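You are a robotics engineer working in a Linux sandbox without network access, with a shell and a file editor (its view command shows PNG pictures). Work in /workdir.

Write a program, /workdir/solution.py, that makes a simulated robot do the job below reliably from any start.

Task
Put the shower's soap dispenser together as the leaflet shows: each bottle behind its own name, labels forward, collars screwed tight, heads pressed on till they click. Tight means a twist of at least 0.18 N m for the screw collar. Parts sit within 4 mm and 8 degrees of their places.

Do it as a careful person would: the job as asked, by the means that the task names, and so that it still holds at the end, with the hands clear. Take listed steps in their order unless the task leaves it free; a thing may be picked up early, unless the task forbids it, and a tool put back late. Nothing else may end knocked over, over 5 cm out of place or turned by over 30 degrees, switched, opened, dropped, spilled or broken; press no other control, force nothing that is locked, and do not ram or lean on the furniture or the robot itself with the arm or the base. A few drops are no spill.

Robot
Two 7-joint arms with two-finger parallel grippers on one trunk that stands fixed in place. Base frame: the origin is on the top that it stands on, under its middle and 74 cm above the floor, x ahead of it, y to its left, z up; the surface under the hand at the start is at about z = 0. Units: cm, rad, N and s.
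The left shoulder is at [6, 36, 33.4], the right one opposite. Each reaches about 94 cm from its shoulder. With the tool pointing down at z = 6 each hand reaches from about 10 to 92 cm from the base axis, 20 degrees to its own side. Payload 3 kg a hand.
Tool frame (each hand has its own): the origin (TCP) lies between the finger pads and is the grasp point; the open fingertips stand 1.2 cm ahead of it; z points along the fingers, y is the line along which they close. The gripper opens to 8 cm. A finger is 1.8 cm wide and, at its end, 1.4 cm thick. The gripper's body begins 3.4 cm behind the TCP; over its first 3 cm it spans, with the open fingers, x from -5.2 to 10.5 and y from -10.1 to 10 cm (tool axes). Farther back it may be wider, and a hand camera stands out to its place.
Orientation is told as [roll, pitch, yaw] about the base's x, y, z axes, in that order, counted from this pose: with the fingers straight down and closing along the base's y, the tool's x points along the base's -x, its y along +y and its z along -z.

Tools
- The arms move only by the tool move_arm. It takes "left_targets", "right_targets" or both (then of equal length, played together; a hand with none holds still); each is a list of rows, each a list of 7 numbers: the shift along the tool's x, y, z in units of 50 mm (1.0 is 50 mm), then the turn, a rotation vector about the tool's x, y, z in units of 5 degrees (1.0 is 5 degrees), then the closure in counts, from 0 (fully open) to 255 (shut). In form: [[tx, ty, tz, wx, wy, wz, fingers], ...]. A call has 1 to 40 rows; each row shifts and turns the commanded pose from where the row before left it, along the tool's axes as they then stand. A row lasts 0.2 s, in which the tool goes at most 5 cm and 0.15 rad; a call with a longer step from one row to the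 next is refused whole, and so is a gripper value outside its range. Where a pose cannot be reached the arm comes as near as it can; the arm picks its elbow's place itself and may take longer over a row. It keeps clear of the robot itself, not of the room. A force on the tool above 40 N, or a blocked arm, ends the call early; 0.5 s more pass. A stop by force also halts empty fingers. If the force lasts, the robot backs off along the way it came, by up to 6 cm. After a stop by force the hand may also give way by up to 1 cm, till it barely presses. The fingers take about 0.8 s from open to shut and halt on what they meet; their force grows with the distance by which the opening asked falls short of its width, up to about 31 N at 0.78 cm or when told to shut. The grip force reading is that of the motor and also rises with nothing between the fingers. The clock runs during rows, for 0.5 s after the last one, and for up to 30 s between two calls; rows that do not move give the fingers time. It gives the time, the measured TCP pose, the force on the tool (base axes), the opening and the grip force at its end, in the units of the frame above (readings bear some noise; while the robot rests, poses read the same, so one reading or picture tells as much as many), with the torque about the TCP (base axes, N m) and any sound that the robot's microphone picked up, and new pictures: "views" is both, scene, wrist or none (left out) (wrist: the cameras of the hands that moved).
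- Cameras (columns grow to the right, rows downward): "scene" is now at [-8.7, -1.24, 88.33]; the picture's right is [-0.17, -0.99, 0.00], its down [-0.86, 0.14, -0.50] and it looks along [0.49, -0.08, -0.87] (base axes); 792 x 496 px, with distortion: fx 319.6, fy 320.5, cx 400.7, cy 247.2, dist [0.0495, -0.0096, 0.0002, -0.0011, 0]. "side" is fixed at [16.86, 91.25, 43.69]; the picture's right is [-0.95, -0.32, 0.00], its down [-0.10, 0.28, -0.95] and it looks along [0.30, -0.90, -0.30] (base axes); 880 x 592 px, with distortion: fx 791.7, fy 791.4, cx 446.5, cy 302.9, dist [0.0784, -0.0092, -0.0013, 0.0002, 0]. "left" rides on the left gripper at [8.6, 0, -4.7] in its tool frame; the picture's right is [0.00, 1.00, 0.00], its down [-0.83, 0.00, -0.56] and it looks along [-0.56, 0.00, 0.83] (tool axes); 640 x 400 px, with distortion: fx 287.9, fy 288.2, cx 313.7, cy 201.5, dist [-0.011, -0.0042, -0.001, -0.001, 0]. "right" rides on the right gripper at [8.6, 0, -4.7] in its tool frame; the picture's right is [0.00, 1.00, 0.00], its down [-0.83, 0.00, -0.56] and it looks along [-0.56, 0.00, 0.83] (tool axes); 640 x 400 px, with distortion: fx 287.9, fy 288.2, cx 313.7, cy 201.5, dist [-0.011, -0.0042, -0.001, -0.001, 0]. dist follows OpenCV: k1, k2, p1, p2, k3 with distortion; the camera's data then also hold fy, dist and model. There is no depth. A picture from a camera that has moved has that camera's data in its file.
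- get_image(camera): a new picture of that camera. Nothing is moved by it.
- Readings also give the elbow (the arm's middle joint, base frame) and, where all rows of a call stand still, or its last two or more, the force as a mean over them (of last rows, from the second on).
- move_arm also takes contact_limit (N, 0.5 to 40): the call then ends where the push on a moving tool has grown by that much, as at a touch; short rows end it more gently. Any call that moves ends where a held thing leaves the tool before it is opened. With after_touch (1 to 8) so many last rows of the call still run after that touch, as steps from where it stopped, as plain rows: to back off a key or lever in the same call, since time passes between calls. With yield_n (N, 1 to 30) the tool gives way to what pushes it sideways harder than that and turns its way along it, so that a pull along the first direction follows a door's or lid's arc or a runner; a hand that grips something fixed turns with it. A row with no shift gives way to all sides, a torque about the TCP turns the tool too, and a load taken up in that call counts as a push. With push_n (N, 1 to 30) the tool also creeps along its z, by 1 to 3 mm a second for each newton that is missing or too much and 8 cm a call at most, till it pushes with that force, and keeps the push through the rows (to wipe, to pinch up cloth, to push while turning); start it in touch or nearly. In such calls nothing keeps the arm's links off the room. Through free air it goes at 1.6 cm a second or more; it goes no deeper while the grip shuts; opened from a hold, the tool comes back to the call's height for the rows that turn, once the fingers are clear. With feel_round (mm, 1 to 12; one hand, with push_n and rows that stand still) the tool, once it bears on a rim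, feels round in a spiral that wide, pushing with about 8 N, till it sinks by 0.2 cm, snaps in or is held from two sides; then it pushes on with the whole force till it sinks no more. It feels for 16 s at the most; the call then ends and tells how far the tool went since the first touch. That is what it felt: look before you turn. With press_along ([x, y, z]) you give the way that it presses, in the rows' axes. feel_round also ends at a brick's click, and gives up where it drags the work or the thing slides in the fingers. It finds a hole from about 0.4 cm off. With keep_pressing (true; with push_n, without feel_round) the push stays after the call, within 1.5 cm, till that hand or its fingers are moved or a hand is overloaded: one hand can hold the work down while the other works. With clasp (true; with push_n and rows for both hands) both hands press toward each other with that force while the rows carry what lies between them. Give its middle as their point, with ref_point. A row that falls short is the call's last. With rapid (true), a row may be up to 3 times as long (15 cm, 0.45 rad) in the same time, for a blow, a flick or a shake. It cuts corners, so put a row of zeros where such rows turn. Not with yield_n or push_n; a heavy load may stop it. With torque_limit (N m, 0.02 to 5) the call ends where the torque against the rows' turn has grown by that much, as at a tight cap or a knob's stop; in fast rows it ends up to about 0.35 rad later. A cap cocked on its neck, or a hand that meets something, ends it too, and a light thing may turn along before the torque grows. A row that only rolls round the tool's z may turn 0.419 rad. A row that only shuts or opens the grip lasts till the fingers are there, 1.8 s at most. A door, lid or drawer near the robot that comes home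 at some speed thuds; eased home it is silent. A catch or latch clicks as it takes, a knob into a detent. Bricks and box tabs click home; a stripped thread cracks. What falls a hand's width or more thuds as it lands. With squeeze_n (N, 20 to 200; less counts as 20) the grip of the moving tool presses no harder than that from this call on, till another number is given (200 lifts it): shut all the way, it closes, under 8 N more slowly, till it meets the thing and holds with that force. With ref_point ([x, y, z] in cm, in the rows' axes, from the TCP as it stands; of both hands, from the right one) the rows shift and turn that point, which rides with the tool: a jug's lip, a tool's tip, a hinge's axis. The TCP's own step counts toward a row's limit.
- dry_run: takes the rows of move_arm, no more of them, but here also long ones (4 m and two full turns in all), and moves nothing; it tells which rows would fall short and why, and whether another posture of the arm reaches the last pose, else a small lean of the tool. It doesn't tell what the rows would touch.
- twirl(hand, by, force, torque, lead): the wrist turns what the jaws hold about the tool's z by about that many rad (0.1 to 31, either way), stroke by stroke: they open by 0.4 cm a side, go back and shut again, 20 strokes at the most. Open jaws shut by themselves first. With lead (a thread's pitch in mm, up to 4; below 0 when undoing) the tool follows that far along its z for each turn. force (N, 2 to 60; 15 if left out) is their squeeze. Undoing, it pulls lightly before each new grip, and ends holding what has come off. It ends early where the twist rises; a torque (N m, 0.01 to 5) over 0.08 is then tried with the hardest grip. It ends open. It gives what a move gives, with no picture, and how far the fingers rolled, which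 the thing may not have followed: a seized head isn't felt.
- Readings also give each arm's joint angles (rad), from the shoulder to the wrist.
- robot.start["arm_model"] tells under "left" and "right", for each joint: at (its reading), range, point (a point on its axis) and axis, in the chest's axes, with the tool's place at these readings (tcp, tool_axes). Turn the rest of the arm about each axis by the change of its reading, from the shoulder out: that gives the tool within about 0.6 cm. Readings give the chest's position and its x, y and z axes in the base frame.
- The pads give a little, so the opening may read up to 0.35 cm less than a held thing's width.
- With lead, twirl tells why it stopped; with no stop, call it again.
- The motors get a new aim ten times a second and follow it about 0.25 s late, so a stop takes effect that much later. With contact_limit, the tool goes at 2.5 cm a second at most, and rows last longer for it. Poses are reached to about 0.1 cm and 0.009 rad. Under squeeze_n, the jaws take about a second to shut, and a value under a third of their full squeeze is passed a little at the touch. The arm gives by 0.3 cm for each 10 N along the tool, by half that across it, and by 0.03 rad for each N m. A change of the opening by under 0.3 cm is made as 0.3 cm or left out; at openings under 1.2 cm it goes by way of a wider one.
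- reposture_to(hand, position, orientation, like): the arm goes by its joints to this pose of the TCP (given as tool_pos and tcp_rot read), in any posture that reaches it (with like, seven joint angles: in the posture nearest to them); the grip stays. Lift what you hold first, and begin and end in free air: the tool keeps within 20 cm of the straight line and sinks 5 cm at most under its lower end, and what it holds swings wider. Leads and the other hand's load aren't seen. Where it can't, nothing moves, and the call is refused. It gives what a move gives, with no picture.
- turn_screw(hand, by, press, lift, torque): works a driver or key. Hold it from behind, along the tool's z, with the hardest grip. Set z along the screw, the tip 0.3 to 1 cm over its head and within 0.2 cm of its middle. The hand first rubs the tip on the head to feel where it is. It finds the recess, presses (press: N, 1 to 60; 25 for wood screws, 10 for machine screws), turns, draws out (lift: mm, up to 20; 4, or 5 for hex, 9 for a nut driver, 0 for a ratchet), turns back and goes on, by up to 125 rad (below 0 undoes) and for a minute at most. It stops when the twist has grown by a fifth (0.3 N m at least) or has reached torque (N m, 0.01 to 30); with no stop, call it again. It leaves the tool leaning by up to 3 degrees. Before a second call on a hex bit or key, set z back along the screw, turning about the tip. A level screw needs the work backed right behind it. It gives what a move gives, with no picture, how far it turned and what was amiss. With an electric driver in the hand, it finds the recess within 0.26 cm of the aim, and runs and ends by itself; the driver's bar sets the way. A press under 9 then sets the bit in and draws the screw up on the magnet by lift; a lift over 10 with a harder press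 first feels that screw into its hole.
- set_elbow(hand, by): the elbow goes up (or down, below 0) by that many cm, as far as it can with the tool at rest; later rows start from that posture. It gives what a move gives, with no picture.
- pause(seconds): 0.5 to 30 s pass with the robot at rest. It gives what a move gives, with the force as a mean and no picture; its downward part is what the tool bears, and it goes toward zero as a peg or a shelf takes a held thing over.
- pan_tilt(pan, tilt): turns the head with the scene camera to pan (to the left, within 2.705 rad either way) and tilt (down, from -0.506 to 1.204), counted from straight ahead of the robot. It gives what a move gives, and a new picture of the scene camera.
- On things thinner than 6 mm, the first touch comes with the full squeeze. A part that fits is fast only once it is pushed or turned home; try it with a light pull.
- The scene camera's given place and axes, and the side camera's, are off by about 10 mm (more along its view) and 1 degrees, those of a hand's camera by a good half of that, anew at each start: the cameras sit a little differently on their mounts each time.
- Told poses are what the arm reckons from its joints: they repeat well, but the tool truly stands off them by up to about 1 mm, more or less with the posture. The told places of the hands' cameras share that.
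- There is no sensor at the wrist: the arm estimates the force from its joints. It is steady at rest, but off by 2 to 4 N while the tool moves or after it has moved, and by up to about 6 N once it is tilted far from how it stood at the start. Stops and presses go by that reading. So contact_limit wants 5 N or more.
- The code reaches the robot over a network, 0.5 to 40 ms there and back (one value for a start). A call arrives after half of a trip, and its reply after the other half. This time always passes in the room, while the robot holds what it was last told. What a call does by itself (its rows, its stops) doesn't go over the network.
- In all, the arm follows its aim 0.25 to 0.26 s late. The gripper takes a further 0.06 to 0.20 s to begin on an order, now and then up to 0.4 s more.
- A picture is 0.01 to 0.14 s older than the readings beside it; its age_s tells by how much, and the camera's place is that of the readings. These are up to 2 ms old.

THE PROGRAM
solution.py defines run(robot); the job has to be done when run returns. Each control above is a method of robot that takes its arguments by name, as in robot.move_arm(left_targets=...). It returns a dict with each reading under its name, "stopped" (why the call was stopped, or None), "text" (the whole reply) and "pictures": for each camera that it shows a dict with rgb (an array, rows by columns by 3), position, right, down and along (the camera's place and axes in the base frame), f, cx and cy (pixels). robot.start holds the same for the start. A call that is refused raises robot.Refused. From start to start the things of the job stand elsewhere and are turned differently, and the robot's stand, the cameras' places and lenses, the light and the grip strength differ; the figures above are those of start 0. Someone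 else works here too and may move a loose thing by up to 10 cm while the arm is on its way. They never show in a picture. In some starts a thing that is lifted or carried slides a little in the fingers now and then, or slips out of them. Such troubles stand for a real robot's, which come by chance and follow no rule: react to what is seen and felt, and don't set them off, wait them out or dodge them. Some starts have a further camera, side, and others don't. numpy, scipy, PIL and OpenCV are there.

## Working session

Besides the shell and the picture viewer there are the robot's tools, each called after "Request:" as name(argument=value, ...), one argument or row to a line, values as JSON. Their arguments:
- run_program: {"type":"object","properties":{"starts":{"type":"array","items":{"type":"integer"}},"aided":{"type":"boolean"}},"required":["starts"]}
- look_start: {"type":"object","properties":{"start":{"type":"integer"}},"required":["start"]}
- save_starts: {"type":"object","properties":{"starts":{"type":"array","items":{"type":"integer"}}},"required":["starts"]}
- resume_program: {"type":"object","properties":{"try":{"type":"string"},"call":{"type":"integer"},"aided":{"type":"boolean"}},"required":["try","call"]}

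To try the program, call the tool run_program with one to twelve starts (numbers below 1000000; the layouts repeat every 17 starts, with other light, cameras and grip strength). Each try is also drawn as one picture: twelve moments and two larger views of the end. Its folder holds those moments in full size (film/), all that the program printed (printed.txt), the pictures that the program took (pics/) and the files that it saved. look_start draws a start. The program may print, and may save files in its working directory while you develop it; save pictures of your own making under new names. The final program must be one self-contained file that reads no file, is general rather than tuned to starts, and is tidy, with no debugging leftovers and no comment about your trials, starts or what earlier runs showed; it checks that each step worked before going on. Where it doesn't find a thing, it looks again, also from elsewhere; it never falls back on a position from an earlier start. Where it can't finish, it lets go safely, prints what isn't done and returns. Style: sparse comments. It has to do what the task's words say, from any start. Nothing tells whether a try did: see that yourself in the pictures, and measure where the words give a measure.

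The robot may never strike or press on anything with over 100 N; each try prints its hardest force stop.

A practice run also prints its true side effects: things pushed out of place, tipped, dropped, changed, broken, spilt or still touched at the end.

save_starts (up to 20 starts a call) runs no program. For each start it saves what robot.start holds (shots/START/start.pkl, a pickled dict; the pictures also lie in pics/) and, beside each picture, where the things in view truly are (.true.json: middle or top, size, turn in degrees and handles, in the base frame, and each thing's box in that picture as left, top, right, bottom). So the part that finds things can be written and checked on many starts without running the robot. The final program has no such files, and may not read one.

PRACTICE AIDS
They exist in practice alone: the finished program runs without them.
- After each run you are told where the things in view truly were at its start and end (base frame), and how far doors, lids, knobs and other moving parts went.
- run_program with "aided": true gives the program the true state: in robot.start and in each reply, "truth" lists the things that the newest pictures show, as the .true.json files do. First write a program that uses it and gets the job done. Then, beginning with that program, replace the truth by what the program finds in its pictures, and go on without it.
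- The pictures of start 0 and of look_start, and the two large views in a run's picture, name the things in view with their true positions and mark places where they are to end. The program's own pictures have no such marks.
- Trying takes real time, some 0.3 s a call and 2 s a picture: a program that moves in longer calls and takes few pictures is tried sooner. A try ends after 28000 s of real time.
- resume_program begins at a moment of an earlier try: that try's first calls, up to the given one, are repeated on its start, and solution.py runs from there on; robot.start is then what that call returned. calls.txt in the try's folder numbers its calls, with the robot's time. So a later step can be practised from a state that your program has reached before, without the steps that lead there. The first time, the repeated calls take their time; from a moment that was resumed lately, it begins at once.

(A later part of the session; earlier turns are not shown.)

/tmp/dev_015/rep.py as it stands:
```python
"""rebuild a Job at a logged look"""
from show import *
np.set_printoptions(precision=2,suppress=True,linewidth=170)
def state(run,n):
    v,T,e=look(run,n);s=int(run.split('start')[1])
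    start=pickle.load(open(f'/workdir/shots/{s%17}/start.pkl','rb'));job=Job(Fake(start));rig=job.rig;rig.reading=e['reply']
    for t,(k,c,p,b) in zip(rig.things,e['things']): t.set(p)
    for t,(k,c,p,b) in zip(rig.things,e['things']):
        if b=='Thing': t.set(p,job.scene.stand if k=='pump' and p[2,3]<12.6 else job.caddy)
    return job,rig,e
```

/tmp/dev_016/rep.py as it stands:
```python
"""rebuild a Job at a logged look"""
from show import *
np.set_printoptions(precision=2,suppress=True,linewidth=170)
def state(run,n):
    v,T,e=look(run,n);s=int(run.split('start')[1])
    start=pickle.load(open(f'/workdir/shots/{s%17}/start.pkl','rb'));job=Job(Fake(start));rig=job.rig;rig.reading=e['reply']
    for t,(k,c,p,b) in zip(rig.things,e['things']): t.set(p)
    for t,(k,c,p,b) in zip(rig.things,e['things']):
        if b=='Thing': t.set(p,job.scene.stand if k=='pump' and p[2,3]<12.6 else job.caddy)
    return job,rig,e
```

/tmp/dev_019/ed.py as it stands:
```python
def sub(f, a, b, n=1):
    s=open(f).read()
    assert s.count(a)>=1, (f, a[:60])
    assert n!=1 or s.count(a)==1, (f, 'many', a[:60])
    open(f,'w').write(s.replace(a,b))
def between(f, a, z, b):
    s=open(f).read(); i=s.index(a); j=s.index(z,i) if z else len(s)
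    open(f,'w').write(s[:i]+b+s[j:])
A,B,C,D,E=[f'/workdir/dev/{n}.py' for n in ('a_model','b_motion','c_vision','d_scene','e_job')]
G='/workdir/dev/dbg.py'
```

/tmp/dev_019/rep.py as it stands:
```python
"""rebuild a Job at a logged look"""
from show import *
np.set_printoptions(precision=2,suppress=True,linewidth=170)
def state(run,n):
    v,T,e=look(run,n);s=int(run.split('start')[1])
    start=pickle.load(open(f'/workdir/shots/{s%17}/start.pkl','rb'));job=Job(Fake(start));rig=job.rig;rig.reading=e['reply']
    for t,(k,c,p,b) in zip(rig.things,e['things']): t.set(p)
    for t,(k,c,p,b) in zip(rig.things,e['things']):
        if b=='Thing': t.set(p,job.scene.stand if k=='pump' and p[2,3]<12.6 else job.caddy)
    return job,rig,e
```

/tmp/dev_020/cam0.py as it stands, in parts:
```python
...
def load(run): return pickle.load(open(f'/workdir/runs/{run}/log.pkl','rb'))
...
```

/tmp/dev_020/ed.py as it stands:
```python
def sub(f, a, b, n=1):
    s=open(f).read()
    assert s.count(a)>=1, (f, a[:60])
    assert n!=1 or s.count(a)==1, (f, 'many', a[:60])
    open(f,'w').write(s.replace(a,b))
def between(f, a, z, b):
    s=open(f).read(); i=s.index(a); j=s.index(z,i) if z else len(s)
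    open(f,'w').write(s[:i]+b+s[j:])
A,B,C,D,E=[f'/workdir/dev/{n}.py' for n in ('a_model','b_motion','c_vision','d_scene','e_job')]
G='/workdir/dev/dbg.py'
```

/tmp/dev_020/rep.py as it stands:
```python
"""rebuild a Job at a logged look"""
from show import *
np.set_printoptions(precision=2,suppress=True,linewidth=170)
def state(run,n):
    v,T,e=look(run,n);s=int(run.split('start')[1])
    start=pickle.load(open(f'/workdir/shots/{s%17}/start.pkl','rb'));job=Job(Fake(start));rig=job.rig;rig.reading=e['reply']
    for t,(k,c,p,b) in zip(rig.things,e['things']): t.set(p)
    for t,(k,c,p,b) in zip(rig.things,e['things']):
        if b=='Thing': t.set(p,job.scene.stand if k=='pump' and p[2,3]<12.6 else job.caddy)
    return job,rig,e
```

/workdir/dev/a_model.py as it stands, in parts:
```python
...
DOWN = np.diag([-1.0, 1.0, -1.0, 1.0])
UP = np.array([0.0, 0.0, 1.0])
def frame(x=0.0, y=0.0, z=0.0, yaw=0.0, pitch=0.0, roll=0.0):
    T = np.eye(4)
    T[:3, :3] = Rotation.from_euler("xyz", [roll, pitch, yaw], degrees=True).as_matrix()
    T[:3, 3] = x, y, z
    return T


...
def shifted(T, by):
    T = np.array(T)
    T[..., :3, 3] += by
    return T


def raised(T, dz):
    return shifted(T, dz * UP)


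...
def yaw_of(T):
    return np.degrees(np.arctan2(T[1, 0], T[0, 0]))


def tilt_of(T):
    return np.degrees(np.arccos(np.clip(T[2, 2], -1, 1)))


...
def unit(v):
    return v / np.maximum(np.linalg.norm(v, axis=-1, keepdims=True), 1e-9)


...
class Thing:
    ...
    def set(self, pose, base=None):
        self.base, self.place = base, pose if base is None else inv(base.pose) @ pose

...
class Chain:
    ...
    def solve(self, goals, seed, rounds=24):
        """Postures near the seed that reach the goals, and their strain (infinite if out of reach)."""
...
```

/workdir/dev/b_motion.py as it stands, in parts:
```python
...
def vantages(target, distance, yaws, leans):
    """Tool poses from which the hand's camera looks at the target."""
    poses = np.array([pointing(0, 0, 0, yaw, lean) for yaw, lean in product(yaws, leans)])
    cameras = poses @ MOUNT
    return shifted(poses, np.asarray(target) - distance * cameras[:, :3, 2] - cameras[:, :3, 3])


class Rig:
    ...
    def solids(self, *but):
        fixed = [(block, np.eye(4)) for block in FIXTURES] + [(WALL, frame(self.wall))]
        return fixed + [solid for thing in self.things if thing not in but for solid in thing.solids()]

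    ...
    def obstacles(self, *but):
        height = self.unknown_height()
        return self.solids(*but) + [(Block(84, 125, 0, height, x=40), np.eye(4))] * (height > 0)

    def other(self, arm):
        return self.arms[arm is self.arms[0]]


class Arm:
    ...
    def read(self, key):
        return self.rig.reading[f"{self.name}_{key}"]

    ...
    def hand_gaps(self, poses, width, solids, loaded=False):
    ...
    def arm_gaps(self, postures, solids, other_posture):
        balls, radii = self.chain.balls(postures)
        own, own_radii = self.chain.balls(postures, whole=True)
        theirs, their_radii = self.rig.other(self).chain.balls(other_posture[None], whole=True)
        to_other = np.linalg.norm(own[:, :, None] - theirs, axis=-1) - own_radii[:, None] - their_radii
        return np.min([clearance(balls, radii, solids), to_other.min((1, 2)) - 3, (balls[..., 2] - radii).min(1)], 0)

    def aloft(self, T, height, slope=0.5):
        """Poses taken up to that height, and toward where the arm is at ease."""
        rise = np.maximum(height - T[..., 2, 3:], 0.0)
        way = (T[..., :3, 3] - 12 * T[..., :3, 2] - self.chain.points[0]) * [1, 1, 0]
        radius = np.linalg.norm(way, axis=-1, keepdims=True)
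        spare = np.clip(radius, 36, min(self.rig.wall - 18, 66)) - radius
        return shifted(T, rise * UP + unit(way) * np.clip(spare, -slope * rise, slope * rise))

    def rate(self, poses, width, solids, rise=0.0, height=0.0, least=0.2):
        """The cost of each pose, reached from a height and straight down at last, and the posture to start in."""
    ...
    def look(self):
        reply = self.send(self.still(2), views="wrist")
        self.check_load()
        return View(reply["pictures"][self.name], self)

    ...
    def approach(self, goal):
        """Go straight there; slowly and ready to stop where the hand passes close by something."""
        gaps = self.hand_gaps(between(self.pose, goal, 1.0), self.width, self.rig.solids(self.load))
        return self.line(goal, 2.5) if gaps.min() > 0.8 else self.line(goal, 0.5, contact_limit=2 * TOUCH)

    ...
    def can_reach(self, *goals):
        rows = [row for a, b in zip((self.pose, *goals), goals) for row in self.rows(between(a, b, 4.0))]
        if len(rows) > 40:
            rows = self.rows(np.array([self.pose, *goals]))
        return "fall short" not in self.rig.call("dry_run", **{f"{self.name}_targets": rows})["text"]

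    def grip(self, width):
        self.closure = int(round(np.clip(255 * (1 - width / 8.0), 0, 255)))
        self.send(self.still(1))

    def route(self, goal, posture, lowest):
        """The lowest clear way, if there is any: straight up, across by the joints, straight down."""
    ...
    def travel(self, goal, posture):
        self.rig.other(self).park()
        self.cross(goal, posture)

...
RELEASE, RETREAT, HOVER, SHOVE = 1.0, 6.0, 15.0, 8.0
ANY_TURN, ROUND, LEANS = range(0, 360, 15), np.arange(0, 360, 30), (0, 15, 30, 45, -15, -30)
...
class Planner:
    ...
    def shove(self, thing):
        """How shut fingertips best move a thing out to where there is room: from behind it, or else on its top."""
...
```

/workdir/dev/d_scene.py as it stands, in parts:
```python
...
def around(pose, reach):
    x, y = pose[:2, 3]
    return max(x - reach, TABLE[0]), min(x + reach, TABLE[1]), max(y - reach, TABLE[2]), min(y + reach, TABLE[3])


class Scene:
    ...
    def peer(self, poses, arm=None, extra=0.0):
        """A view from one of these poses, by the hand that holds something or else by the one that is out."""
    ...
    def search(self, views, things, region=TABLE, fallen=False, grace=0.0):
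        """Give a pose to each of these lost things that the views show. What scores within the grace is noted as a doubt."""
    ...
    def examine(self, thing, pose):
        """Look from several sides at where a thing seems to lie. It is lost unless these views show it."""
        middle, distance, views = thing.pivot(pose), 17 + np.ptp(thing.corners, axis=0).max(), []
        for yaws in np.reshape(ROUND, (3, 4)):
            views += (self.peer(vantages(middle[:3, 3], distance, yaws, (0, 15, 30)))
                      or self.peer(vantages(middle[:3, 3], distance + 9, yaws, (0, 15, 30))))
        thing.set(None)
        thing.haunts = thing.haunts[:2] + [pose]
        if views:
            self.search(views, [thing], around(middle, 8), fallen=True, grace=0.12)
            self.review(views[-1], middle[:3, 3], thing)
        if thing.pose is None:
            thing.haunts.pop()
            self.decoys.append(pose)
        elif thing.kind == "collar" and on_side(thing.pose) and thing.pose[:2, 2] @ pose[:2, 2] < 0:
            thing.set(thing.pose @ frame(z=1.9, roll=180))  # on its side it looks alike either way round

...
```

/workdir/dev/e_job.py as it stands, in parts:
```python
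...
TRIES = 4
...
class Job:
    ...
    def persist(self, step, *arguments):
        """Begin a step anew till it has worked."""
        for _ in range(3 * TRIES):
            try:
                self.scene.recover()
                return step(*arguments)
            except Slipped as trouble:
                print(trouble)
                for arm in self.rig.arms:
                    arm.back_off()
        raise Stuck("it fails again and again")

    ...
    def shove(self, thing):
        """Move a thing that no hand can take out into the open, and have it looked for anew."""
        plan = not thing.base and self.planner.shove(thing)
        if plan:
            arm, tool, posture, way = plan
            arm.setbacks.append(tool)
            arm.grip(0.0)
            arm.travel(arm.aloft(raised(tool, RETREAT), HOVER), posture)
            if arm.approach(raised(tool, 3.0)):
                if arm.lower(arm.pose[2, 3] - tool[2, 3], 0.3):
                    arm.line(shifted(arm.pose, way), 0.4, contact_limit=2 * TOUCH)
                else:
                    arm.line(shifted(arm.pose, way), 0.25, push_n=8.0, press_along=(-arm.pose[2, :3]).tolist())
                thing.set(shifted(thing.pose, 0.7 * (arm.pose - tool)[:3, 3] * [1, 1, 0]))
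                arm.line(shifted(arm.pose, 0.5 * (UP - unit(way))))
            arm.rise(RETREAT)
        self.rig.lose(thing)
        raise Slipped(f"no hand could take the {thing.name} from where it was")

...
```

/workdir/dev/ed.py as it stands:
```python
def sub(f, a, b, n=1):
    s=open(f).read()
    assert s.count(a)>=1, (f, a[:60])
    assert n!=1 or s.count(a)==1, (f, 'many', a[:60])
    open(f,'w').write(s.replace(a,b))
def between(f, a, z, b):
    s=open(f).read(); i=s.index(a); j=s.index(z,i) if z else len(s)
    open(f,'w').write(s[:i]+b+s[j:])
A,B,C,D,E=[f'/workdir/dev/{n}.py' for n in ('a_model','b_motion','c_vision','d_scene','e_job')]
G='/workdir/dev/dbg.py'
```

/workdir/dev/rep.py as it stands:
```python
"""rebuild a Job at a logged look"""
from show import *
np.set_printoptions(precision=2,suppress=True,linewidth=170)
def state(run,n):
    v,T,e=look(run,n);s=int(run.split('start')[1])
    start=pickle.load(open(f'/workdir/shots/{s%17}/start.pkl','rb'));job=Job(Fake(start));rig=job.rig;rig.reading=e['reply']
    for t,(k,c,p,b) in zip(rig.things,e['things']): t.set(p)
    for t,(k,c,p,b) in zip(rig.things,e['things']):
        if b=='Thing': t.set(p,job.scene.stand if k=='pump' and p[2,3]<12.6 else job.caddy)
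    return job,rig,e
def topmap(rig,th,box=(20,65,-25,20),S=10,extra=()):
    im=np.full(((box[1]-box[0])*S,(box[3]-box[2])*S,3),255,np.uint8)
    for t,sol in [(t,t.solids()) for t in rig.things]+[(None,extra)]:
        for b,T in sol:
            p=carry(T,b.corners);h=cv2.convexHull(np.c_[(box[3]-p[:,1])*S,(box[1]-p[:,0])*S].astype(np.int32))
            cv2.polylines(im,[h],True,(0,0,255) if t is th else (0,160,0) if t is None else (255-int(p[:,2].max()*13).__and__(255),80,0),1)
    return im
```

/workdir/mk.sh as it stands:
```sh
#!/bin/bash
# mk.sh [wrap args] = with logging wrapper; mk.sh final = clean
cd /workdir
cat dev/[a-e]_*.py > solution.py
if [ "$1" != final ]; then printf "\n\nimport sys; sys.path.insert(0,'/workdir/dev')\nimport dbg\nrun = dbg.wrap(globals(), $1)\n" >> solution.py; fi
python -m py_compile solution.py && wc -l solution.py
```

```bash
cd /workdir/dev && cat > t62.py <<'E'
from rep import *
job,rig,e=state('028_start41',127)
for mid in ((4.4,-11.6,1.0),(3,-22,1.0),(72,0,1.0)):
  for d in (22,31,40):
    for leans in ((0,15,30),(-15,),(45,56)):
      out=[]
      for arm in rig.arms:
        P=vantages(mid,d,ROUND,leans);c,q=arm.rate(P,8.0,rig.obstacles(None),least=2.0)
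        out.append(sorted({int(ROUND[i//len(leans)]) for i in np.flatnonzero(np.isfinite(c))}))
      print(mid,d,leans,out)
E
python t62.py; awk '/c518\]/,/c523\]/' ../runs/028_start41/log.txt | cut -c1-200;  sed -n 517,523p ../runs/028_start41/calls.txt | cut -c1-250
```

```text
(4.4, -11.6, 1.0) 22 (0, 15, 30) [[0], []]
(4.4, -11.6, 1.0) 22 (-15,) [[], []]
(4.4, -11.6, 1.0) 22 (45, 56) [[0], [0]]
(4.4, -11.6, 1.0) 31 (0, 15, 30) [[0], []]
(4.4, -11.6, 1.0) 31 (-15,) [[180, 210], [210]]
(4.4, -11.6, 1.0) 31 (45, 56) [[0, 30, 60], [0, 30, 60, 210]]
(4.4, -11.6, 1.0) 40 (0, 15, 30) [[0, 180], [0, 90, 120, 150, 180, 210]]
(4.4, -11.6, 1.0) 40 (-15,) [[180, 210], [0, 180, 210]]
(4.4, -11.6, 1.0) 40 (45, 56) [[0, 30, 60], [0, 30, 60, 210, 330]]
(3, -22, 1.0) 22 (0, 15, 30) [[], []]
(3, -22, 1.0) 22 (-15,) [[], []]
(3, -22, 1.0) 22 (45, 56) [[30], [30]]
(3, -22, 1.0) 31 (0, 15, 30) [[], []]
(3, -22, 1.0) 31 (-15,) [[210], []]
(3, -22, 1.0) 31 (45, 56) [[30], [0, 30, 180, 210]]
(3, -22, 1.0) 40 (0, 15, 30) [[], [60, 150]]
(3, -22, 1.0) 40 (-15,) [[210], [0, 30, 180, 210]]
(3, -22, 1.0) 40 (45, 56) [[30], [0, 30, 180, 210]]
(72, 0, 1.0) 22 (0, 15, 30) [[0, 30, 60, 120, 150, 180, 210, 240, 300, 330], [0, 30, 60, 120, 150, 180, 210, 240, 300, 330]]
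(72, 0, 1.0) 22 (-15,) [[0, 30, 60, 330], [0, 30, 60, 330]]
(72, 0, 1.0) 22 (45, 56) [[150, 210, 240], [180, 210, 240]]
(72, 0, 1.0) 31 (0, 15, 30) [[0, 30, 60, 120, 150, 180, 210, 240, 300, 330], [0, 30, 60, 120, 150, 180, 210, 240, 300, 330]]
(72, 0, 1.0) 31 (-15,) [[0, 30, 60, 330], [0, 30, 60, 330]]
(72, 0, 1.0) 31 (45, 56) [[150, 180, 210, 240], [150, 180, 210, 240]]
(72, 0, 1.0) 40 (0, 15, 30) [[0, 30, 60, 120, 150, 180, 210, 240, 300, 330], [0, 30, 60, 120, 150, 180, 210, 240, 300, 330]]
(72, 0, 1.0) 40 (-15,) [[0, 30, 60, 300, 330], [0, 30, 60, 300, 330]]
(72, 0, 1.0) 40 (45, 56) [[120, 150, 180, 210, 240], [120, 150, 180, 210, 240]]
[1142.8 c518] > search 1 views ['head'][('pump head', [38.1, 9.0, 17.4], 127.0, 1), ('pump head', [42.7, 2.8, 17.4], 127.0, 0), ('pump head', [3.2, -11.9, 1.1], -73.0, 0)]
[1142.8 c518]   FOUND head centre [  4.4 -11.6   0. ] tilt 0
[1142.8 c518] > examine head [  4.4 -11.6   0. ] tilt 0
[1150.9 c522] > search 1 views ['head'][('pump head', [38.1, 9.0, 17.4], 127.0, 1), ('pump head', [42.7, 2.8, 17.4], 127.0, 0), ('pump head', [3.2, -11.9, 1.1], -73.0, 0)]
[1150.9 c522]   FOUND head centre [  4.5 -11.5   1.1] tilt 180
[1150.9 c522] > drag head [  4.5 -11.5   2.1]
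[1174.4 c528]    move_arm left stopped:  row 10 (left hand): TOUCH heard: None [5.11, -11.84, 3.63] [1.2, 1.8, 0.0] 0.0
[1180.6 c529]   OFF left [2.14 0.46] [ 12.1 -11.8   3.6] [ 1.299  0.592  0.049  2.126  0.471  0.859 -2.712]
[1181.7 c530] > lose head [  9.2 -11.6   2.1]
[1181.7 c530] PRINT no hand could take the head from where it was
[1181.7 c530] > examine head [  9.2 -11.6   2.1] tilt 180
[1211.5 c540] > search 2 views ['head'][('pump head', [38.1, 9.0, 17.4], 127.0, 1), ('pump head', [42.7, 2.8, 17.4], 127.0, 0), ('pump head', [6.4, -15.1, 0.8], 101.0, 92)]
[1211.5 c540]   FOUND head centre [  6.3 -13.7   1.1] tilt 90
[1211.5 c540] > drag head [  5.2 -13.7   1.1]
[1228.6 c544]    move_arm left stopped:  row 9 (left hand): TOUCH heard: None [6.86, -14.09, 3.63] [1.0, 0.4, 1.6] 0.0
[1234.9 c545]   OFF left [2.11 0.26] [ 13.9 -14.1   3.6] [1.232 0.641 0.089 2.032 0.412 0.895 0.459]
[1236.0 c546] > lose head [ 10.  -13.9   1.1]
[1236.0 c546] PRINT no hand could take the head from where it was
[1236.0 c546] > examine head [ 10.  -13.9   1.1] tilt 90
[1267.7 c561] > search 3 views ['head'][('pump head', [38.1, 9.0, 17.4], 127.0, 1), ('pump head', [42.7, 2.8, 17.4], 127.0, 0), ('pump head', [6.2, -15.1, 0.8], 102.0, 92)]
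[1267.7 c561]   FOUND head centre [  6.  -13.7   1.1] tilt 90
[1267.7 c561] > drag head [  4.9 -13.8   1.1]
[1301.4 c571]    move_arm left stopped:  row 9 (left hand): TOUCH heard: None [6.51, -13.77, 3.66] [-1.3, 0.5, 3.6] 0.0
[1307.7 c572]   OFF left [2.13 0.32] [ 13.3 -15.6   3.7] [ 1.286  0.604  0.045  2.122  0.789  0.719 -2.498]
[1308.8 c573] > lose head [  9.5 -15.2   1.1]
[1308.8 c573] PRINT no hand could take the head from where it was
[1308.8 c573] > examine head [  9.5 -15.2   1.1] tilt 90
[1348.3 c588] > search 3 views ['head'][('pump head', [38.1, 9.0, 17.4], 127.0, 1), ('pump head', [42.7, 2.8, 17.4], 127.0, 0), ('pump head', [5.9, -15.2, 0.8], 103.0, 92)]
[1348.3 c588]   FOUND head centre [  5.7 -13.8   1.1] tilt 90
[1348.3 c588] > drag head [  4.7 -13.9   1.1]
[1384.2 c598]    move_arm left stopped:  row 9 (left hand): TOUCH heard: None [6.32, -13.81, 3.68] [1.9, 2.3, 3.2] 0.0
[1390.5 c599]   OFF left [2.17 0.26] [ 13.1 -15.6   3.7] [1.285 0.607 0.047 2.117 0.777 0.726 0.656]
[1392.3 c600] > lose head [  9.4 -15.2   1.1]
[1392.3 c600] PRINT no hand could take the head from where it was
[1392.3 c600] > examine head [  9.4 -15.2   1.1] tilt 90
[1432.4 c616] > search 3 views ['head'][('pump head', [38.1, 9.0, 17.4], 127.0, 1), ('pump head', [42.7, 2.8, 17.4], 127.0, 0), ('pump head', [5.6, -15.4, 0.8], 102.0, 92)]
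[1432.4 c616]   FOUND head centre [  5.4 -14.    1.1] tilt 90
[1432.4 c616] > drag head [  4.4 -14.    1.1]
[1465.7 c626]    move_arm left stopped:  row 9 (left hand): TOUCH heard: None [6.09, -14.35, 3.64] [1.7, 3.4, 1.9] 0.0
[1471.9 c627]   OFF left [2.16 0.23] [ 13.1 -14.4   3.6] [ 1.051  0.661  0.286  2.044  0.257  0.853 -2.559]
[1473.0 c628] > lose head [  9.1 -14.1   1.1]
[1473.0 c628] PRINT no hand could take the head from where it was
[1473.0 c628] > examine head [  9.1 -14.1   1.1] tilt 90
[1512.5 c642] > search 3 views ['head'][('pump head', [38.1, 9.0, 17.4], 127.0, 1), ('pump head', [42.7, 2.8, 17.4], 127.0, 0), ('pump head', [5.5, -15.4, 0.8], 104.0, 92)]
[1512.5 c642]   FOUND head centre [  5.2 -14.    1.1] tilt 90
[1512.5 c642] > drag head [  4.2 -14.1   1.1]
[1541.0 c650]    move_arm left stopped:  row 8 (left hand): TOUCH heard: None [6.23, -14.05, 3.65] [2.7, 0.3, 3.5] 0.0
[1547.3 c651]   OFF left [2.2  0.58] [ 13.  -15.9   3.6] [1.079 0.688 0.175 2.033 0.817 0.934 0.557]
[1548.6 c652] > lose head [  8.8 -15.2   1.1]
[1548.6 c652] PRINT no hand could take the head from where it was
[1548.6 c652] > examine head [  8.8 -15.2   1.1] tilt 90
[1573.4 c664] > search 2 views ['head'][('pump head', [38.1, 9.0, 17.4], 127.0, 1), ('pump head', [42.7, 2.8, 17.4], 127.0, 0), ('pump head', [5.1, -15.5, 0.8], 104.0, 92)]
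[1573.4 c664]   FOUND head centre [  4.8 -14.1   1.1] tilt 90
[1573.4 c664] > drag head [  3.8 -14.2   1.1]
[1606.0 c674]    move_arm left stopped:  row 9 (left hand): TOUCH heard: None [5.44, -14.12, 3.66] [0.8, 1.4, 2.8] 0.0
[1612.3 c675]   OFF left [2.15 0.44] [ 12.2 -15.9   3.7] [ 1.304  0.606  0.051  2.122  0.803  0.712 -2.487]
[1613.3 c676] > lose head [  8.3 -15.6   1.1]
[1613.3 c676] PRINT no hand could take the head from where it was
[1613.3 c676] > examine head [  8.3 -15.6   1.1] tilt 90
[1623.4 c680] > search 1 views ['head'][('pump head', [38.1, 9.0, 17.4], 127.0, 1), ('pump head', [42.7, 2.8, 17.4], 127.0, 0), ('pump head', [4.8, -15.7, 0.8], 102.0, 92)]
[1623.4 c680]   FOUND head centre [  4.6 -14.3   1.1] tilt 90
[1623.4 c680] > drag head [  3.6 -14.3   1.1]
[1639.8 c684] > sidestep right [ 20. -88.  45.] 1.0
[1639.8 c684] PRINT no clear way for the right arm
[1639.8 c684] > drag head [  3.6 -14.3   1.1]
[1660.8 c691]    move_arm left stopped:  row 9 (left hand): TOUCH heard: None [5.25, -14.3, 3.65] [1.3, 1.4, 1.9] 0.0
[1667.1 c692]   OFF left [2.17 0.57] [ 12.  -16.1   3.6] [1.33  0.609 0.03  2.11  0.808 0.724 0.653]
[1668.2 c693] > lose head [  8.1 -15.8   1.1]
[1668.2 c693] PRINT no hand could take the head from where it was
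[1668.2 c693] > examine head [  8.1 -15.8   1.1] tilt 90
[1673.9 c697] > search 1 views ['head'][('pump head', [38.1, 9.0, 17.4], 127.0, 1), ('pump head', [42.7, 2.8, 17.4], 127.0, 0), ('pump head', [4.6, -15.8, 0.8], 103.0, 92)]
[1673.9 c697]   FOUND head centre [  4.4 -14.4   1.1] tilt 90
[1673.9 c697] > drag head [  3.3 -14.4   1.1]
[1698.3 c703]    move_arm left stopped:  row 9 (left hand): TOUCH heard: None [5.03, -14.33, 3.66] [2.5, 2.5, 1.1] 0.0
[1704.6 c704]   OFF left [2.15 0.44] [ 11.8 -16.1   3.7] [ 1.312  0.604  0.049  2.124  0.803  0.712 -2.487]
[1705.7 c705] > lose head [  7.9 -15.6   1.1]
[1705.7 c705] PRINT no hand could take the head from where it was
[1705.7 c705] PRINT Not done: putting the head in its place, and what comes after it; it fails again and again
[1713.8 c708] cpu 360
517 1141.7 s reposture_to
518 1142.8 s move_arm
519 1146.0 s move_arm
520 1147.3 s reposture_to
521 1149.8 s move_arm
522 1150.9 s move_arm
523 1159.1 s move_arm
```

```bash
cd /workdir/dev && python - <<'E'
from ed import *
sub(D,'''        for yaws in np.reshape(ROUND, (3, 4)):
            views += (self.peer(vantages(middle[:3, 3], distance, yaws, (0, 15, 30)))
                      or self.peer(vantages(middle[:3, 3], distance + 9, yaws, (0, 15, 30))))
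''','''        for yaws in np.reshape(ROUND, (3, 4)):
            for farther, leans in ((0, (0, 15, 30)), (9, (0, 15, 30)), (14, (-15, 0, 15, 45, 56))):
                fresh = self.peer(vantages(middle[:3, 3], distance + farther, yaws, leans))
                views += fresh
                if fresh:
                    break
''')
E
cd .. && ./mk.sh "resume=('028_start41',129,'h=[t for t in sc.heads if t.base is None][0];rig.last_seen[h]=frame(6,-14,0);h.set(None);p=min(sc.pumps,key=lambda p:-p.place[0,3]);self.fit_on(sc.heads,*WELLS[2],HEAD_END,p)')"
```

```text
1792 solution.py
```

Request:
resume_program(
  try="028_start41",
  call=540,
  aided=true,
)

```text
start 41: the program ran to its end; ended at 1626 s after 125 calls; force stops 0; side effects: none; picture: runs/029_start41/film.png
truly, at the start (base frame, cm): dispenser caddy middle [39.0, 9.7, 1.8], turned 127.0 degrees; drip tray middle [18.8, 11.5, 1.1], turned -84.0 degrees; green dispenser bottle middle [49.6, 43.1, 6.1], turned -100.0 degrees; dip pump middle [44.6, -10.3, 8.8], turned -73.0 degrees; orange dispenser bottle middle [26.0, 28.9, 6.1], turned -138.0 degrees; dip pump middle [46.4, -16.0, 8.8], turned -73.0 degrees; blue dispenser bottle middle [50.7, 33.4, 6.1], turned -139.0 degrees; dip pump middle [48.2, -21.8, 8.8], turned -73.0 degrees; screw collar middle [35.0, -8.0, 1.0], turned 85.0 degrees; pump head middle [15.9, -3.2, 1.1], turned -90.0 degrees; screw collar middle [35.6, -15.8, 1.0], turned -38.0 degrees; pump head middle [28.5, -15.5, 1.1], turned -61.0 degrees; screw collar middle [34.2, -24.6, 1.0], turned 28.0 degrees; pump head middle [13.7, -9.3, 1.1], turned -61.0 degrees; leaflet middle [67.7, 39.1, 13.3], turned -94.0 degrees; pump stand middle [46.4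, -16.0, 6.1], turned -73.0 degrees
truly, at the end (base frame, cm): dispenser caddy middle [39.0, 9.7, 1.8], turned 127.0 degrees; drip tray middle [41.8, 11.8, 3.9], turned -53.0 degrees; green dispenser bottle middle [41.6, 1.9, 7.1], turned 127.0 degrees; dip pump middle [32.1, 14.2, 9.8], turned -39.0 degrees; orange dispenser bottle middle [36.9, 8.1, 7.1], turned 127.0 degrees; dip pump middle [36.9, 8.1, 9.8], turned -49.0 degrees; blue dispenser bottle middle [32.1, 14.2, 7.1], turned 128.0 degrees; dip pump middle [41.5, 1.9, 9.8], turned -38.0 degrees; screw collar middle [41.6, 1.9, 12.7], turned 131.0 degrees; pump head middle [38.1, 9.0, 17.4], turned 127.0 degrees; screw collar middle [36.9, 8.1, 12.7], turned -21.0 degrees; pump head middle [42.7, 2.8, 17.4], turned 127.0 degrees; screw collar middle [32.1, 14.2, 12.7], turned 62.0 degrees; pump head middle [6.9, -16.8, 0.8], turned 78.0 degrees
Not done: putting the head in its place, and what comes after it; it fails again and again
```

```bash
cd /workdir && cut -c1-220 runs/029_start41/log.txt | grep -v "> search" | head -80
```

```text
[1211.5 c0] WALL 84.5
[1211.5 c0] > examine head [  6. -14.   0.] tilt 0
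[1236.4 c11]   FOUND head centre [  6.2 -13.7   1.1] tilt 90
[1236.4 c11] > shove head [  5.2 -13.7   1.1]
[1252.2 c12] > sidestep left [14.9  1.4 21.2] 1.0
[1252.2 c12] PRINT no clear way for the left arm
[1252.2 c12] > shove head [  5.2 -13.7   1.1]
[1266.0 c13] > sidestep left [14.9  1.4 21.2] 1.0
[1266.0 c13] PRINT no clear way for the left arm
[1266.0 c13] > shove head [  5.2 -13.7   1.1]
[1294.4 c19]    move_arm left stopped:  row 8 (left hand): TOUCH heard: None [6.74, -13.78, 3.69] [1.1, 0.7, 2.9] 0.0
[1301.3 c20]   OFF left [2.17 0.23] [ 14.7 -13.8   3.7] [ 1.234  0.581  0.059  2.166  0.777  0.717 -2.532]
[1303.0 c22] > lose head [ 10.6 -13.8   1.1]
[1303.0 c22] PRINT no hand could take the head from where it was
[1303.0 c22] > examine head [ 10.6 -13.8   1.1] tilt 90
[1334.9 c36]   FOUND head centre [  6.  -13.9   1.1] tilt 90
[1334.9 c36] > shove head [  5.  -13.9   1.1]
[1359.9 c39] > sidestep left [20. 88. 45.] 1.0
[1359.9 c39] PRINT no clear way for the left arm
[1359.9 c39] > shove head [  5.  -13.9   1.1]
[1390.3 c46]    move_arm left stopped:  row 9 (left hand): TOUCH heard: None [6.54, -14.16, 3.63] [-0.6, 0.0, 3.8] 0.0
[1397.3 c47]   OFF left [2.15 0.62] [ 14.5 -14.2   3.6] [ 1.037  0.665  0.272  2.03   0.251  0.873 -2.585]
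[1398.9 c49] > lose head [ 10.3 -14.    1.1]
[1398.9 c49] PRINT no hand could take the head from where it was
[1398.9 c49] > examine head [ 10.3 -14.    1.1] tilt 90
[1430.4 c62]   FOUND head centre [  5.8 -13.9   1.1] tilt 90
[1430.4 c62] > shove head [  4.8 -13.9   1.1]
[1450.2 c63] > sidestep right [15.8 -6.2 22.1] 1.0
[1450.2 c63] PRINT no clear way for the right arm
[1450.2 c63] > shove head [  4.8 -13.9   1.1]
[1463.8 c64] > sidestep right [15.8 -6.2 22.1] 1.0
[1463.8 c64] PRINT no clear way for the right arm
[1463.8 c64] > shove head [  4.8 -13.9   1.1]
[1498.7 c73]    move_arm left stopped:  row 8 (left hand): TOUCH heard: None [6.41, -13.85, 3.68] [2.3, 1.2, 3.1] 0.0
[1505.6 c74]   OFF left [2.21 0.82] [ 14.1 -15.9   3.7] [1.281 0.616 0.035 2.098 0.778 0.744 0.642]
[1507.2 c76] > lose head [  9.9 -15.5   1.1]
[1507.2 c76] PRINT no hand could take the head from where it was
[1507.2 c76] > examine head [  9.9 -15.5   1.1] tilt 90
[1531.3 c88]   FOUND head centre [  5.6 -14.    1.1] tilt 90
[1531.3 c88] > shove head [  4.5 -14.1   1.1]
[1569.3 c96]   TEXT move_arm left hand out of reach, approached as far as the arm can: row 8 (row 8: the arm would meet the robot's body; short by 0.4 cm and 0.0 rad) / left joints allow a turn about the tool's z of: [3.
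[1569.3 c96]   OFF left [5.24 0.19] [ 10.2 -16.7   1.8] [1.342 0.606 0.129 2.107 0.473 0.819 0.543]
[1571.1 c98] > lose head [  6.3 -15.1   1.1]
[1571.1 c98] PRINT no hand could take the head from where it was
[1571.1 c98] > examine head [  6.3 -15.1   1.1] tilt 90
[1595.3 c110]   FOUND head centre [  7.3 -15.5   1.1] tilt 90
[1595.3 c110] > take head right cost 35.1 at [  6.4 -15.1   1.1] lean 9 tilt 90 rel 81 w 5.2 direct False
[1614.6 c117]   TEXT dry_run right hand would fall short: row 3, 4 (row 3: the arm would meet the robot's body; short by 3.1 cm and 0.0 rad; no clear posture reaches the last pose from here; it does with the tool turned 
[1614.6 c117] PRINT the right hand does not reach the head that way
[1614.6 c117] > take head right cost 41.1 at [  6.4 -15.1   1.1] lean 9 tilt 90 rel 81 w 5.2 direct False
[1615.7 c120]   TEXT dry_run right hand would fall short: row 3, 4 (row 3: the arm would meet the robot's body; short by 2.9 cm and 0.0 rad; no clear posture reaches the last pose from here; it does with the tool turned 
[1615.7 c120] PRINT the right hand does not reach the head that way
[1615.7 c120] > take head right cost 43.8 at [  6.4 -15.1   1.1] lean 9 tilt 90 rel -81 w 5.2 direct False
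[1615.7 c120] > sidestep right [  7.6 -12.1  15. ] 1.0
[1618.5 c121] > sidestep right [ 11.1 -10.1  15.6] 1.0
[1618.5 c121] PRINT no clear way for the right arm
[1618.5 c121] PRINT Not done: putting the head in its place, and what comes after it; it fails again and again
[1626.0 c125] cpu 147
```

```bash
cd /workdir/dev && cat > t62.py <<'E'
from rep import *
job,rig,e=state('029_start41',2)
th=[t for t in rig.things if t.kind=='head' and t.base is None][0]
job2,rig2,e2=state('029_start41',3);p=[t for t in rig2.things if t.kind=='head' and t.base is None][0].pose
th.set(shifted(p,[5.2,-13.7,1.08]-p[:3,3]))
arm,tool,post,way=job.planner.shove(th);print(arm.name,tool[:3,3],180-tilt_of(tool),yaw_of(tool@DOWN),way,post)
goal=arm.aloft(raised(tool,RETREAT),HOVER);solids=rig.solids();other=rig.other(arm).joints;print(other,rig.other(arm).home_posture)
for h in (0,18,26,35,46):
    end=arm.aloft(goal,h);q,s=arm.chain.solve(end[None],post)
    print(h,end[:3,3],s,arm.hand_gaps(end[None],0,solids),arm.arm_gaps(q,solids,other),arm.arm_gaps(q,solids,rig.other(arm).home_posture))
rig.reading=dict(rig.reading,left_width=0.0)
print(arm.route(goal,post,0)[:1])
E
python t62.py; grep -h "would meet the robot" ../runs/029_start41/log.txt | cut -c1-700
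```

```text
[1569.3 c96]   TEXT move_arm left hand out of reach, approached as far as the arm can: row 8 (row 8: the arm would meet the robot's body; short by 0.4 cm and 0.0 rad) / left joints allow a turn about the tool's z of: [3.84, 0.0] [[1.342, 0.606, 0.129, 2.107, 0.473, 0.819, 0.543]]
[1614.6 c117]   TEXT dry_run right hand would fall short: row 3, 4 (row 3: the arm would meet the robot's body; short by 3.1 cm and 0.0 rad; no clear posture reaches the last pose from here; it does with the tool turned by [-0.244, -0.087, 0.017] rad about the base axes) [None]
[1615.7 c120]   TEXT dry_run right hand would fall short: row 3, 4 (row 3: the arm would meet the robot's body; short by 2.9 cm and 0.0 rad; no clear posture reaches the last pose from here; it does with the tool turned by [-0.244, -0.087, 0.035] rad about the base axes) [None]Traceback (most recent call last):
  File "/workdir/dev/t62.py", line 5, in <module>
    th.set(shifted(p,[5.2,-13.7,1.08]-p[:3,3]))
                                      ~^^^^^^
TypeError: 'NoneType' object is not subscriptable
```

```bash
cd /workdir/dev && python - <<'E'
s=open('t62.py').read()
s=s.replace("job2,rig2,e2=state('029_start41',3);p=[t for t in rig2.things if t.kind=='head' and t.base is None][0].pose\n","job2,rig2,e2=state('029_start41',4);p=[t for t in rig2.things if t.kind=='head' and t.base is None][0].pose\n").replace("th.set(shifted(p,","print(p);th.set(shifted(p,")
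open('t62.py','w').write(s)
E
python - <<'E'
import pickle
L=pickle.load(open('/workdir/runs/029_start41/log.pkl','rb'))
for i,e in enumerate(L[:8]): print(i,e['call'],e['hand'],[(None if p is None else p[:3,3].round(1)) for k,c,p,b in e['things'] if k=='head'])
E
python t62.py
```

```text
0 5 left [array([36.9,  8. , 16.4]), array([41.5,  1.8, 16.4]), None]
1 7 left [array([36.9,  8. , 16.4]), array([41.5,  1.8, 16.4]), None]
2 11 left [array([36.9,  8. , 16.4]), array([41.5,  1.8, 16.4]), None]
3 28 left [array([36.9,  8. , 16.4]), array([41.5,  1.8, 16.4]), None]
4 30 left [array([36.9,  8. , 16.4]), array([41.5,  1.8, 16.4]), None]
5 36 right [array([36.9,  8. , 16.4]), array([41.5,  1.8, 16.4]), None]
6 53 left [array([36.9,  8. , 16.4]), array([41.5,  1.8, 16.4]), None]
7 57 left [array([36.9,  8. , 16.4]), array([41.5,  1.8, 16.4]), None]
NoneTraceback (most recent call last):
  File "/workdir/dev/t62.py", line 5, in <module>
    print(p);th.set(shifted(p,[5.2,-13.7,1.08]-p[:3,3]))
                                               ~^^^^^^
TypeError: 'NoneType' object is not subscriptable
```

```bash
cd /workdir/dev && cat > t62.py <<'E'
from rep import *
job,rig,e=state('029_start41',2)
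th=[t for t in rig.things if t.kind=='head' and t.base is None][0]
views=[look('029_start41',i)[0] for i in range(3)]
job.scene.search(views,[th],around(frame(6,-14),8),fallen=True);print(th.pose)
arm,tool,post,way=job.planner.shove(th);print(arm.name,tool[:3,3],180-tilt_of(tool),yaw_of(tool@DOWN),way,post)
goal=arm.aloft(raised(tool,RETREAT),HOVER);solids=rig.solids();other=rig.other(arm).joints;print(other,rig.other(arm).home_posture)
for h in (0,18,26,35,46):
    end=arm.aloft(goal,h);q,s=arm.chain.solve(end[None],post)
    print(h,end[:3,3],s,arm.hand_gaps(end[None],0,solids),arm.arm_gaps(q,solids,other),arm.arm_gaps(q,solids,rig.other(arm).home_posture))
rig.reading=dict(rig.reading,left_width=0.0)
print(arm.route(goal,post,0)[:1])
E
python t62.py
```

```text
[[ -0.    -0.01   1.     5.17]
 [  0.19   0.98   0.01 -13.7 ]
 [ -0.98   0.19   0.     1.08]
 [  0.     0.     0.     1.  ]]
left [  3.71 -12.24   1.79] 30.0 -30.00000000000003 [ 6.93 -4.    0.  ] [1.31 0.26 0.18 2.23 0.45 1.02 0.66]
[-1.25 -0.07 -0.05  1.85 -0.01  1.37  0.  ] [-1.31 -0.08 -0.    1.86  0.    1.36  0.  ]
0 [  3.71 -12.24  15.  ] [0.12] [3.94] [0.5] [0.5]
18 [  3.71 -12.24  18.  ] [0.11] [3.94] [0.17] [0.17]
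26 [  3.71 -12.24  26.  ] [0.1] [3.94] [-0.33] [-0.33]
35 [  3.71 -12.24  35.  ] [0.09] [3.94] [-0.25] [-0.25]
46 [  3.71 -12.24  46.  ] [0.08] [3.94] [0.23] [0.23]
[]
```

```bash
cd /workdir/dev && python - <<'E'
from ed import *
sub(B,'''        """Poses taken up to that height, and toward where the arm is at ease."""''','''        """Poses taken up to that height, toward where the arm is at ease and away from the head's post."""''')
sub(B,'''        return shifted(T, rise * UP + unit(way) * np.clip(spare, -slope * rise, slope * rise))
''','''        ahead = np.clip(22 - np.linalg.norm(T[..., :2, 3], axis=-1, keepdims=True), 0, slope * rise)
        return shifted(T, rise * UP + ahead * (1, 0, 0) + unit(way) * np.clip(spare, -slope * rise, slope * rise))
''')
sub(E,"for _ in range(3 * TRIES):","for _ in range(5 * TRIES):")
sub(E,"            if arm.approach(raised(tool, 3.0)):\n","            if arm.can_reach(raised(tool, RETREAT), tool) and arm.approach(raised(tool, RETREAT)) and arm.approach(raised(tool, 3.0)):\n")
E
python t62.py
```

```text
[[ -0.    -0.01   1.     5.17]
 [  0.19   0.98   0.01 -13.7 ]
 [ -0.98   0.19   0.     1.08]
 [  0.     0.     0.     1.  ]]
left [  3.71 -12.24   1.79] 30.0 -30.00000000000003 [ 6.93 -4.    0.  ] [1.29 0.27 0.13 2.21 0.43 1.05 0.61]
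[-1.25 -0.07 -0.05  1.85 -0.01  1.37  0.  ] [-1.31 -0.08 -0.    1.86  0.    1.36  0.  ]
0 [  7.32 -12.24  15.  ] [0.1] [3.94] [1.87] [2.09]
18 [  8.82 -12.24  18.  ] [0.09] [4.13] [1.07] [1.29]
26 [ 12.82 -12.24  26.  ] [0.07] [6.56] [0.05] [0.44]
35 [ 15.06 -12.24  35.  ] [0.06] [8.45] [2.11] [2.43]
46 [ 15.06 -12.24  46.  ] [0.06] [8.45] [5.23] [5.17]
(40,)
```

```bash
cd /workdir/dev && python - <<'E'
from ed import *
sub(E,'''            arm.setbacks.append(tool)
            arm.grip(0.0)
            arm.travel(arm.aloft(raised(tool, RETREAT), HOVER), posture)
            if arm.can_reach(raised(tool, RETREAT), tool) and arm.approach(raised(tool, RETREAT)) and arm.approach(raised(tool, 3.0)):
''','''            over = raised(tool, RETREAT)
            arm.setbacks.append(tool)
            arm.grip(0.0)
            arm.travel(arm.aloft(over, HOVER), posture)
            if arm.can_reach(over, tool) and arm.approach(over) and arm.approach(raised(tool, 3.0)):
''')
E
cd .. && ./mk.sh "resume=('028_start41',129,'h=[t for t in sc.heads if t.base is None][0];rig.last_seen[h]=frame(6,-14,0);h.set(None);p=min(sc.pumps,key=lambda p:-p.place[0,3]);self.fit_on(sc.heads,*WELLS[2],HEAD_END,p)')"
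```

```text
1794 solution.py
```

Request:
resume_program(
  try="028_start41",
  call=540,
  aided=true,
)

```text
start 41: the program ran to its end; ended at 1386 s after 109 calls; force stops 0; side effects: none; picture: runs/030_start41/film.png
truly, at the start (base frame, cm): dispenser caddy middle [39.0, 9.7, 1.8], turned 127.0 degrees; drip tray middle [18.8, 11.5, 1.1], turned -84.0 degrees; green dispenser bottle middle [49.6, 43.1, 6.1], turned -100.0 degrees; dip pump middle [44.6, -10.3, 8.8], turned -73.0 degrees; orange dispenser bottle middle [26.0, 28.9, 6.1], turned -138.0 degrees; dip pump middle [46.4, -16.0, 8.8], turned -73.0 degrees; blue dispenser bottle middle [50.7, 33.4, 6.1], turned -139.0 degrees; dip pump middle [48.2, -21.8, 8.8], turned -73.0 degrees; screw collar middle [35.0, -8.0, 1.0], turned 85.0 degrees; pump head middle [15.9, -3.2, 1.1], turned -90.0 degrees; screw collar middle [35.6, -15.8, 1.0], turned -38.0 degrees; pump head middle [28.5, -15.5, 1.1], turned -61.0 degrees; screw collar middle [34.2, -24.6, 1.0], turned 28.0 degrees; pump head middle [13.7, -9.3, 1.1], turned -61.0 degrees; leaflet middle [67.7, 39.1, 13.3], turned -94.0 degrees; pump stand middle [46.4, -16.0, 6.1], turned -73.0 degrees
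truly, at the end (base frame, cm): dispenser caddy middle [39.0, 9.7, 1.8], turned 127.0 degrees; drip tray middle [41.8, 11.8, 3.9], turned -53.0 degrees; green dispenser bottle middle [41.6, 1.9, 7.1], turned 127.0 degrees; dip pump middle [32.1, 14.3, 9.8], turned -40.0 degrees; orange dispenser bottle middle [36.9, 8.1, 7.1], turned 127.0 degrees; dip pump middle [36.9, 8.1, 9.8], turned -49.0 degrees; blue dispenser bottle middle [32.1, 14.3, 7.1], turned 128.0 degrees; dip pump middle [41.5, 1.9, 9.8], turned -38.0 degrees; screw collar middle [41.6, 1.9, 12.7], turned 131.0 degrees; pump head middle [38.1, 9.0, 17.4], turned 127.0 degrees; screw collar middle [36.9, 8.1, 12.7], turned -21.0 degrees; pump head middle [42.7, 2.8, 17.4], turned 127.0 degrees; screw collar middle [32.1, 14.3, 12.7], turned 61.0 degrees; pump head middle [33.3, 15.2, 17.5], turned 128.0 degrees
```

```bash
cd /workdir && cut -c1-200 runs/030_start41/log.txt | grep -v "> search" | head -60
```

```text
[1211.5 c0] WALL 84.5
[1211.5 c0] > examine head [  6. -14.   0.] tilt 0
[1231.5 c11]   FOUND head centre [  6.2 -13.7   1.1] tilt 90
[1231.5 c11] > take head left cost 24.8 at [  5.2 -13.7   1.1] lean 27 tilt 90 rel -63 w 5.2 direct False
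[1241.3 c15]     v3 follow head s0.98 n56 moved 0.08/0.9 err 0.31 1.70 1.88 yaw -11.5 tilt 92/90.0
[1245.7 c19]     v4 follow head s0.97 n98 moved 0.06/0.0 err 0.34 1.75 1.88 yaw -11.4 tilt 92/90.0
[1252.5 c25]     v5 turned head s0.91 n108 moved 0.14/0.4 err 0.31 1.70 1.98 yaw -11.7 tilt 92/90.0
[1252.5 c25]     v5 turned head s0.66 n118 moved 0.39/4.1 err 0.35 1.60 2.72 yaw 55.7 tilt 92/112.5
[1252.5 c25]     v5 turned head s0.93 n110 moved 0.28/2.7 err 0.37 1.65 2.18 yaw 34.5 tilt 92/100.6
[1252.5 c25]     v5 turned head s0.91 n108 moved 0.15/0.7 err 0.31 1.70 2.00 yaw -8.5 tilt 92/90.6
[1252.5 c25]     v5 turned head s0.72 n105 moved 0.11/1.3 err 0.31 1.72 1.60 yaw -57.7 tilt 92/78.8
[1252.5 c25] > put 288
[1260.2 c27]    reposture_to left stopped: stopped (left hand): the held thing left the tool heard: thud [18.48, -8.94, 14.59] [1.9, 1.8, 0.2] 0.0
[1260.2 c27] > lose head [20.1 -8.5 13.6]
[1261.6 c28] PRINT the head has slipped out of the left hand
[1266.2 c32]   FOUND head centre [ 27.4 -16.9   1.1] tilt 90
[1266.2 c32] > examine head [ 28.  -17.8   1.1] tilt 90
[1279.1 c38]   FOUND head centre [ 27.4 -16.9   1.1] tilt 90
[1279.1 c38] > take head left cost 19.2 at [ 28.  -17.8   1.1] lean 9 tilt 90 rel 81 w 5.2 direct False
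[1286.2 c41]     v10 follow head s0.97 n67 moved 0.12/0.9 err -1.63 -0.74 1.88 yaw -9.8 tilt 92/90.0
[1290.2 c45]     v11 follow head s0.93 n103 moved 0.04/0.3 err -1.61 -0.79 1.88 yaw -9.5 tilt 92/90.0
[1297.1 c51]     v12 turned head s0.86 n121 moved 0.06/1.1 err -1.68 -0.84 1.86 yaw -12.6 tilt 92/90.0
[1297.1 c51]     v12 turned head s0.60 n119 moved 0.13/1.0 err -1.97 -0.46 1.06 yaw -83.0 tilt 92/55.0
[1297.1 c51]     v12 turned head s0.65 n112 moved 0.06/1.4 err -1.80 -0.53 1.30 yaw -77.2 tilt 92/66.2
[1297.1 c51]     v12 turned head s0.76 n113 moved 0.05/1.3 err -1.70 -0.73 1.61 yaw -56.8 tilt 92/79.0
[1297.1 c51]     v12 turned head s0.91 n119 moved 0.10/1.4 err -1.69 -0.82 1.90 yaw -7.3 tilt 92/91.0
[1297.1 c51]     v12 turned head s0.71 n117 moved 0.08/1.9 err -1.64 -0.95 2.02 yaw 30.5 tilt 92/100.5
[1297.1 c51] > put 360
[1304.4 c54]     v13 turned head s0.87 n120 moved 0.11/0.0 err 0.34 -0.37 0.73 yaw 0.5 tilt 32/29.9
[1306.5 c56]     v14 turned head s0.84 n121 moved 0.12/0.0 err 0.33 -0.39 0.76 yaw 0.4 tilt 32/30.2
[1311.0 c58]   lowered head z 0.50 short 0.14 F [0.5, 3.3, 2.4]
[1311.0 c58] > release tcp z 1.84 over seat 0.00 tilt 30 floor 0.0
[1313.8 c61]     v15 <genexpr> head s0.39 n82 moved 0.44/0.0 err 0.14 -0.32 0.52 yaw -11.5 tilt 0/30.0
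[1313.8 c61]     v15 <genexpr> head s0.17 n126 moved 0.44/0.0 err -0.40 -0.32 6.48 yaw -11.6 tilt 0/30.0
[1313.8 c61] > lose head [21.6 -4.6  0.5]
[1313.8 c61] PRINT the head has been put down, to be taken anew
[1313.8 c61] > examine head [21.6 -4.6  0.5] tilt 30
[1330.1 c72]   FOUND head centre [21.7 -4.7  0. ] tilt 0
[1330.1 c72] > take head right cost 3.3 at [21.7 -4.7  0. ] lean 15 tilt 0 rel 15 w 2.15 direct True
[1350.2 c79]     v19 follow head s0.92 n48 moved 0.06/0.7 err -0.04 -0.02 0.00 yaw -0.2 tilt 0/0.0
[1354.4 c83]     v20 follow head s0.90 n84 moved 0.02/0.2 err -0.02 -0.02 0.00 yaw -0.0 tilt 0/0.0
[1358.9 c87] > put 1
[1363.1 c90]     v21 turned head s0.97 n51 moved 0.06/0.0 err 0.10 0.03 0.05 yaw -0.4 tilt 0/0.2
[1363.1 c90]     v21 follow caddy s0.88 n261 moved 0.10/0.1 err -0.00 -0.06 0.00 yaw 0.3 tilt 0/0.0
[1363.1 c90]     v21 see_part pump s0.96 n18 moved 0.14/0.0 err -0.01 -0.06 -0.00 yaw 0.3 tilt 0/0.0
[1365.0 c92]     v22 turned head s0.88 n50 moved 0.04/0.1 err 0.01 0.00 0.04 yaw -0.9 tilt 0/0.3
[1365.0 c92]     v22 follow caddy s0.85 n259 moved 0.02/0.0 err 0.01 -0.06 0.00 yaw 0.2 tilt 0/0.0
[1365.0 c92]     v22 see_part pump s0.99 n18 moved 0.02/0.0 err 0.00 -0.07 -0.00 yaw 0.2 tilt 0/0.0
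[1367.2 c94]     v23 turned head s0.98 n51 moved 0.02/0.3 err 0.00 0.02 -0.06 yaw -0.6 tilt 0/0.2
[1367.2 c94]     v23 follow caddy s0.82 n214 moved 0.03/0.0 err -0.01 -0.06 0.00 yaw 0.3 tilt 0/0.0
[1367.2 c94]     v23 see_part pump s0.98 n15 moved 0.01/0.0 err -0.04 -0.09 -0.00 yaw 0.3 tilt 0/0.0
[1370.1 c96]   lowered head z 17.10 short 0.17 F [0.8, 0.1, 4.0]
[1371.0 c97]     v24 turned head s0.98 n51 moved 0.04/0.3 err 0.03 0.03 0.04 yaw -0.5 tilt 0/0.2
[1372.0 c98]   push z 16.99 F [0.1, 1.1, 7.4]
[1372.9 c99]   push z 16.94 F [0.8, 0.2, 11.3]
[1373.8 c100]   push z 16.88 F [-0.9, -1.6, 15.0]
[1374.8 c101]   push z 16.81 F [-1.7, -2.1, 17.9]
[1375.7 c102]   push z 16.74 F [-2.2, -2.2, 21.5]
[1376.6 c103]    move_arm right stopped: None heard: snap [32.16, 14.31, 18.08] [-1.5, -2.1, 20.1] 2.1
[1376.6 c103]   push z 16.37 F [-1.5, -2.1, 20.1]
```

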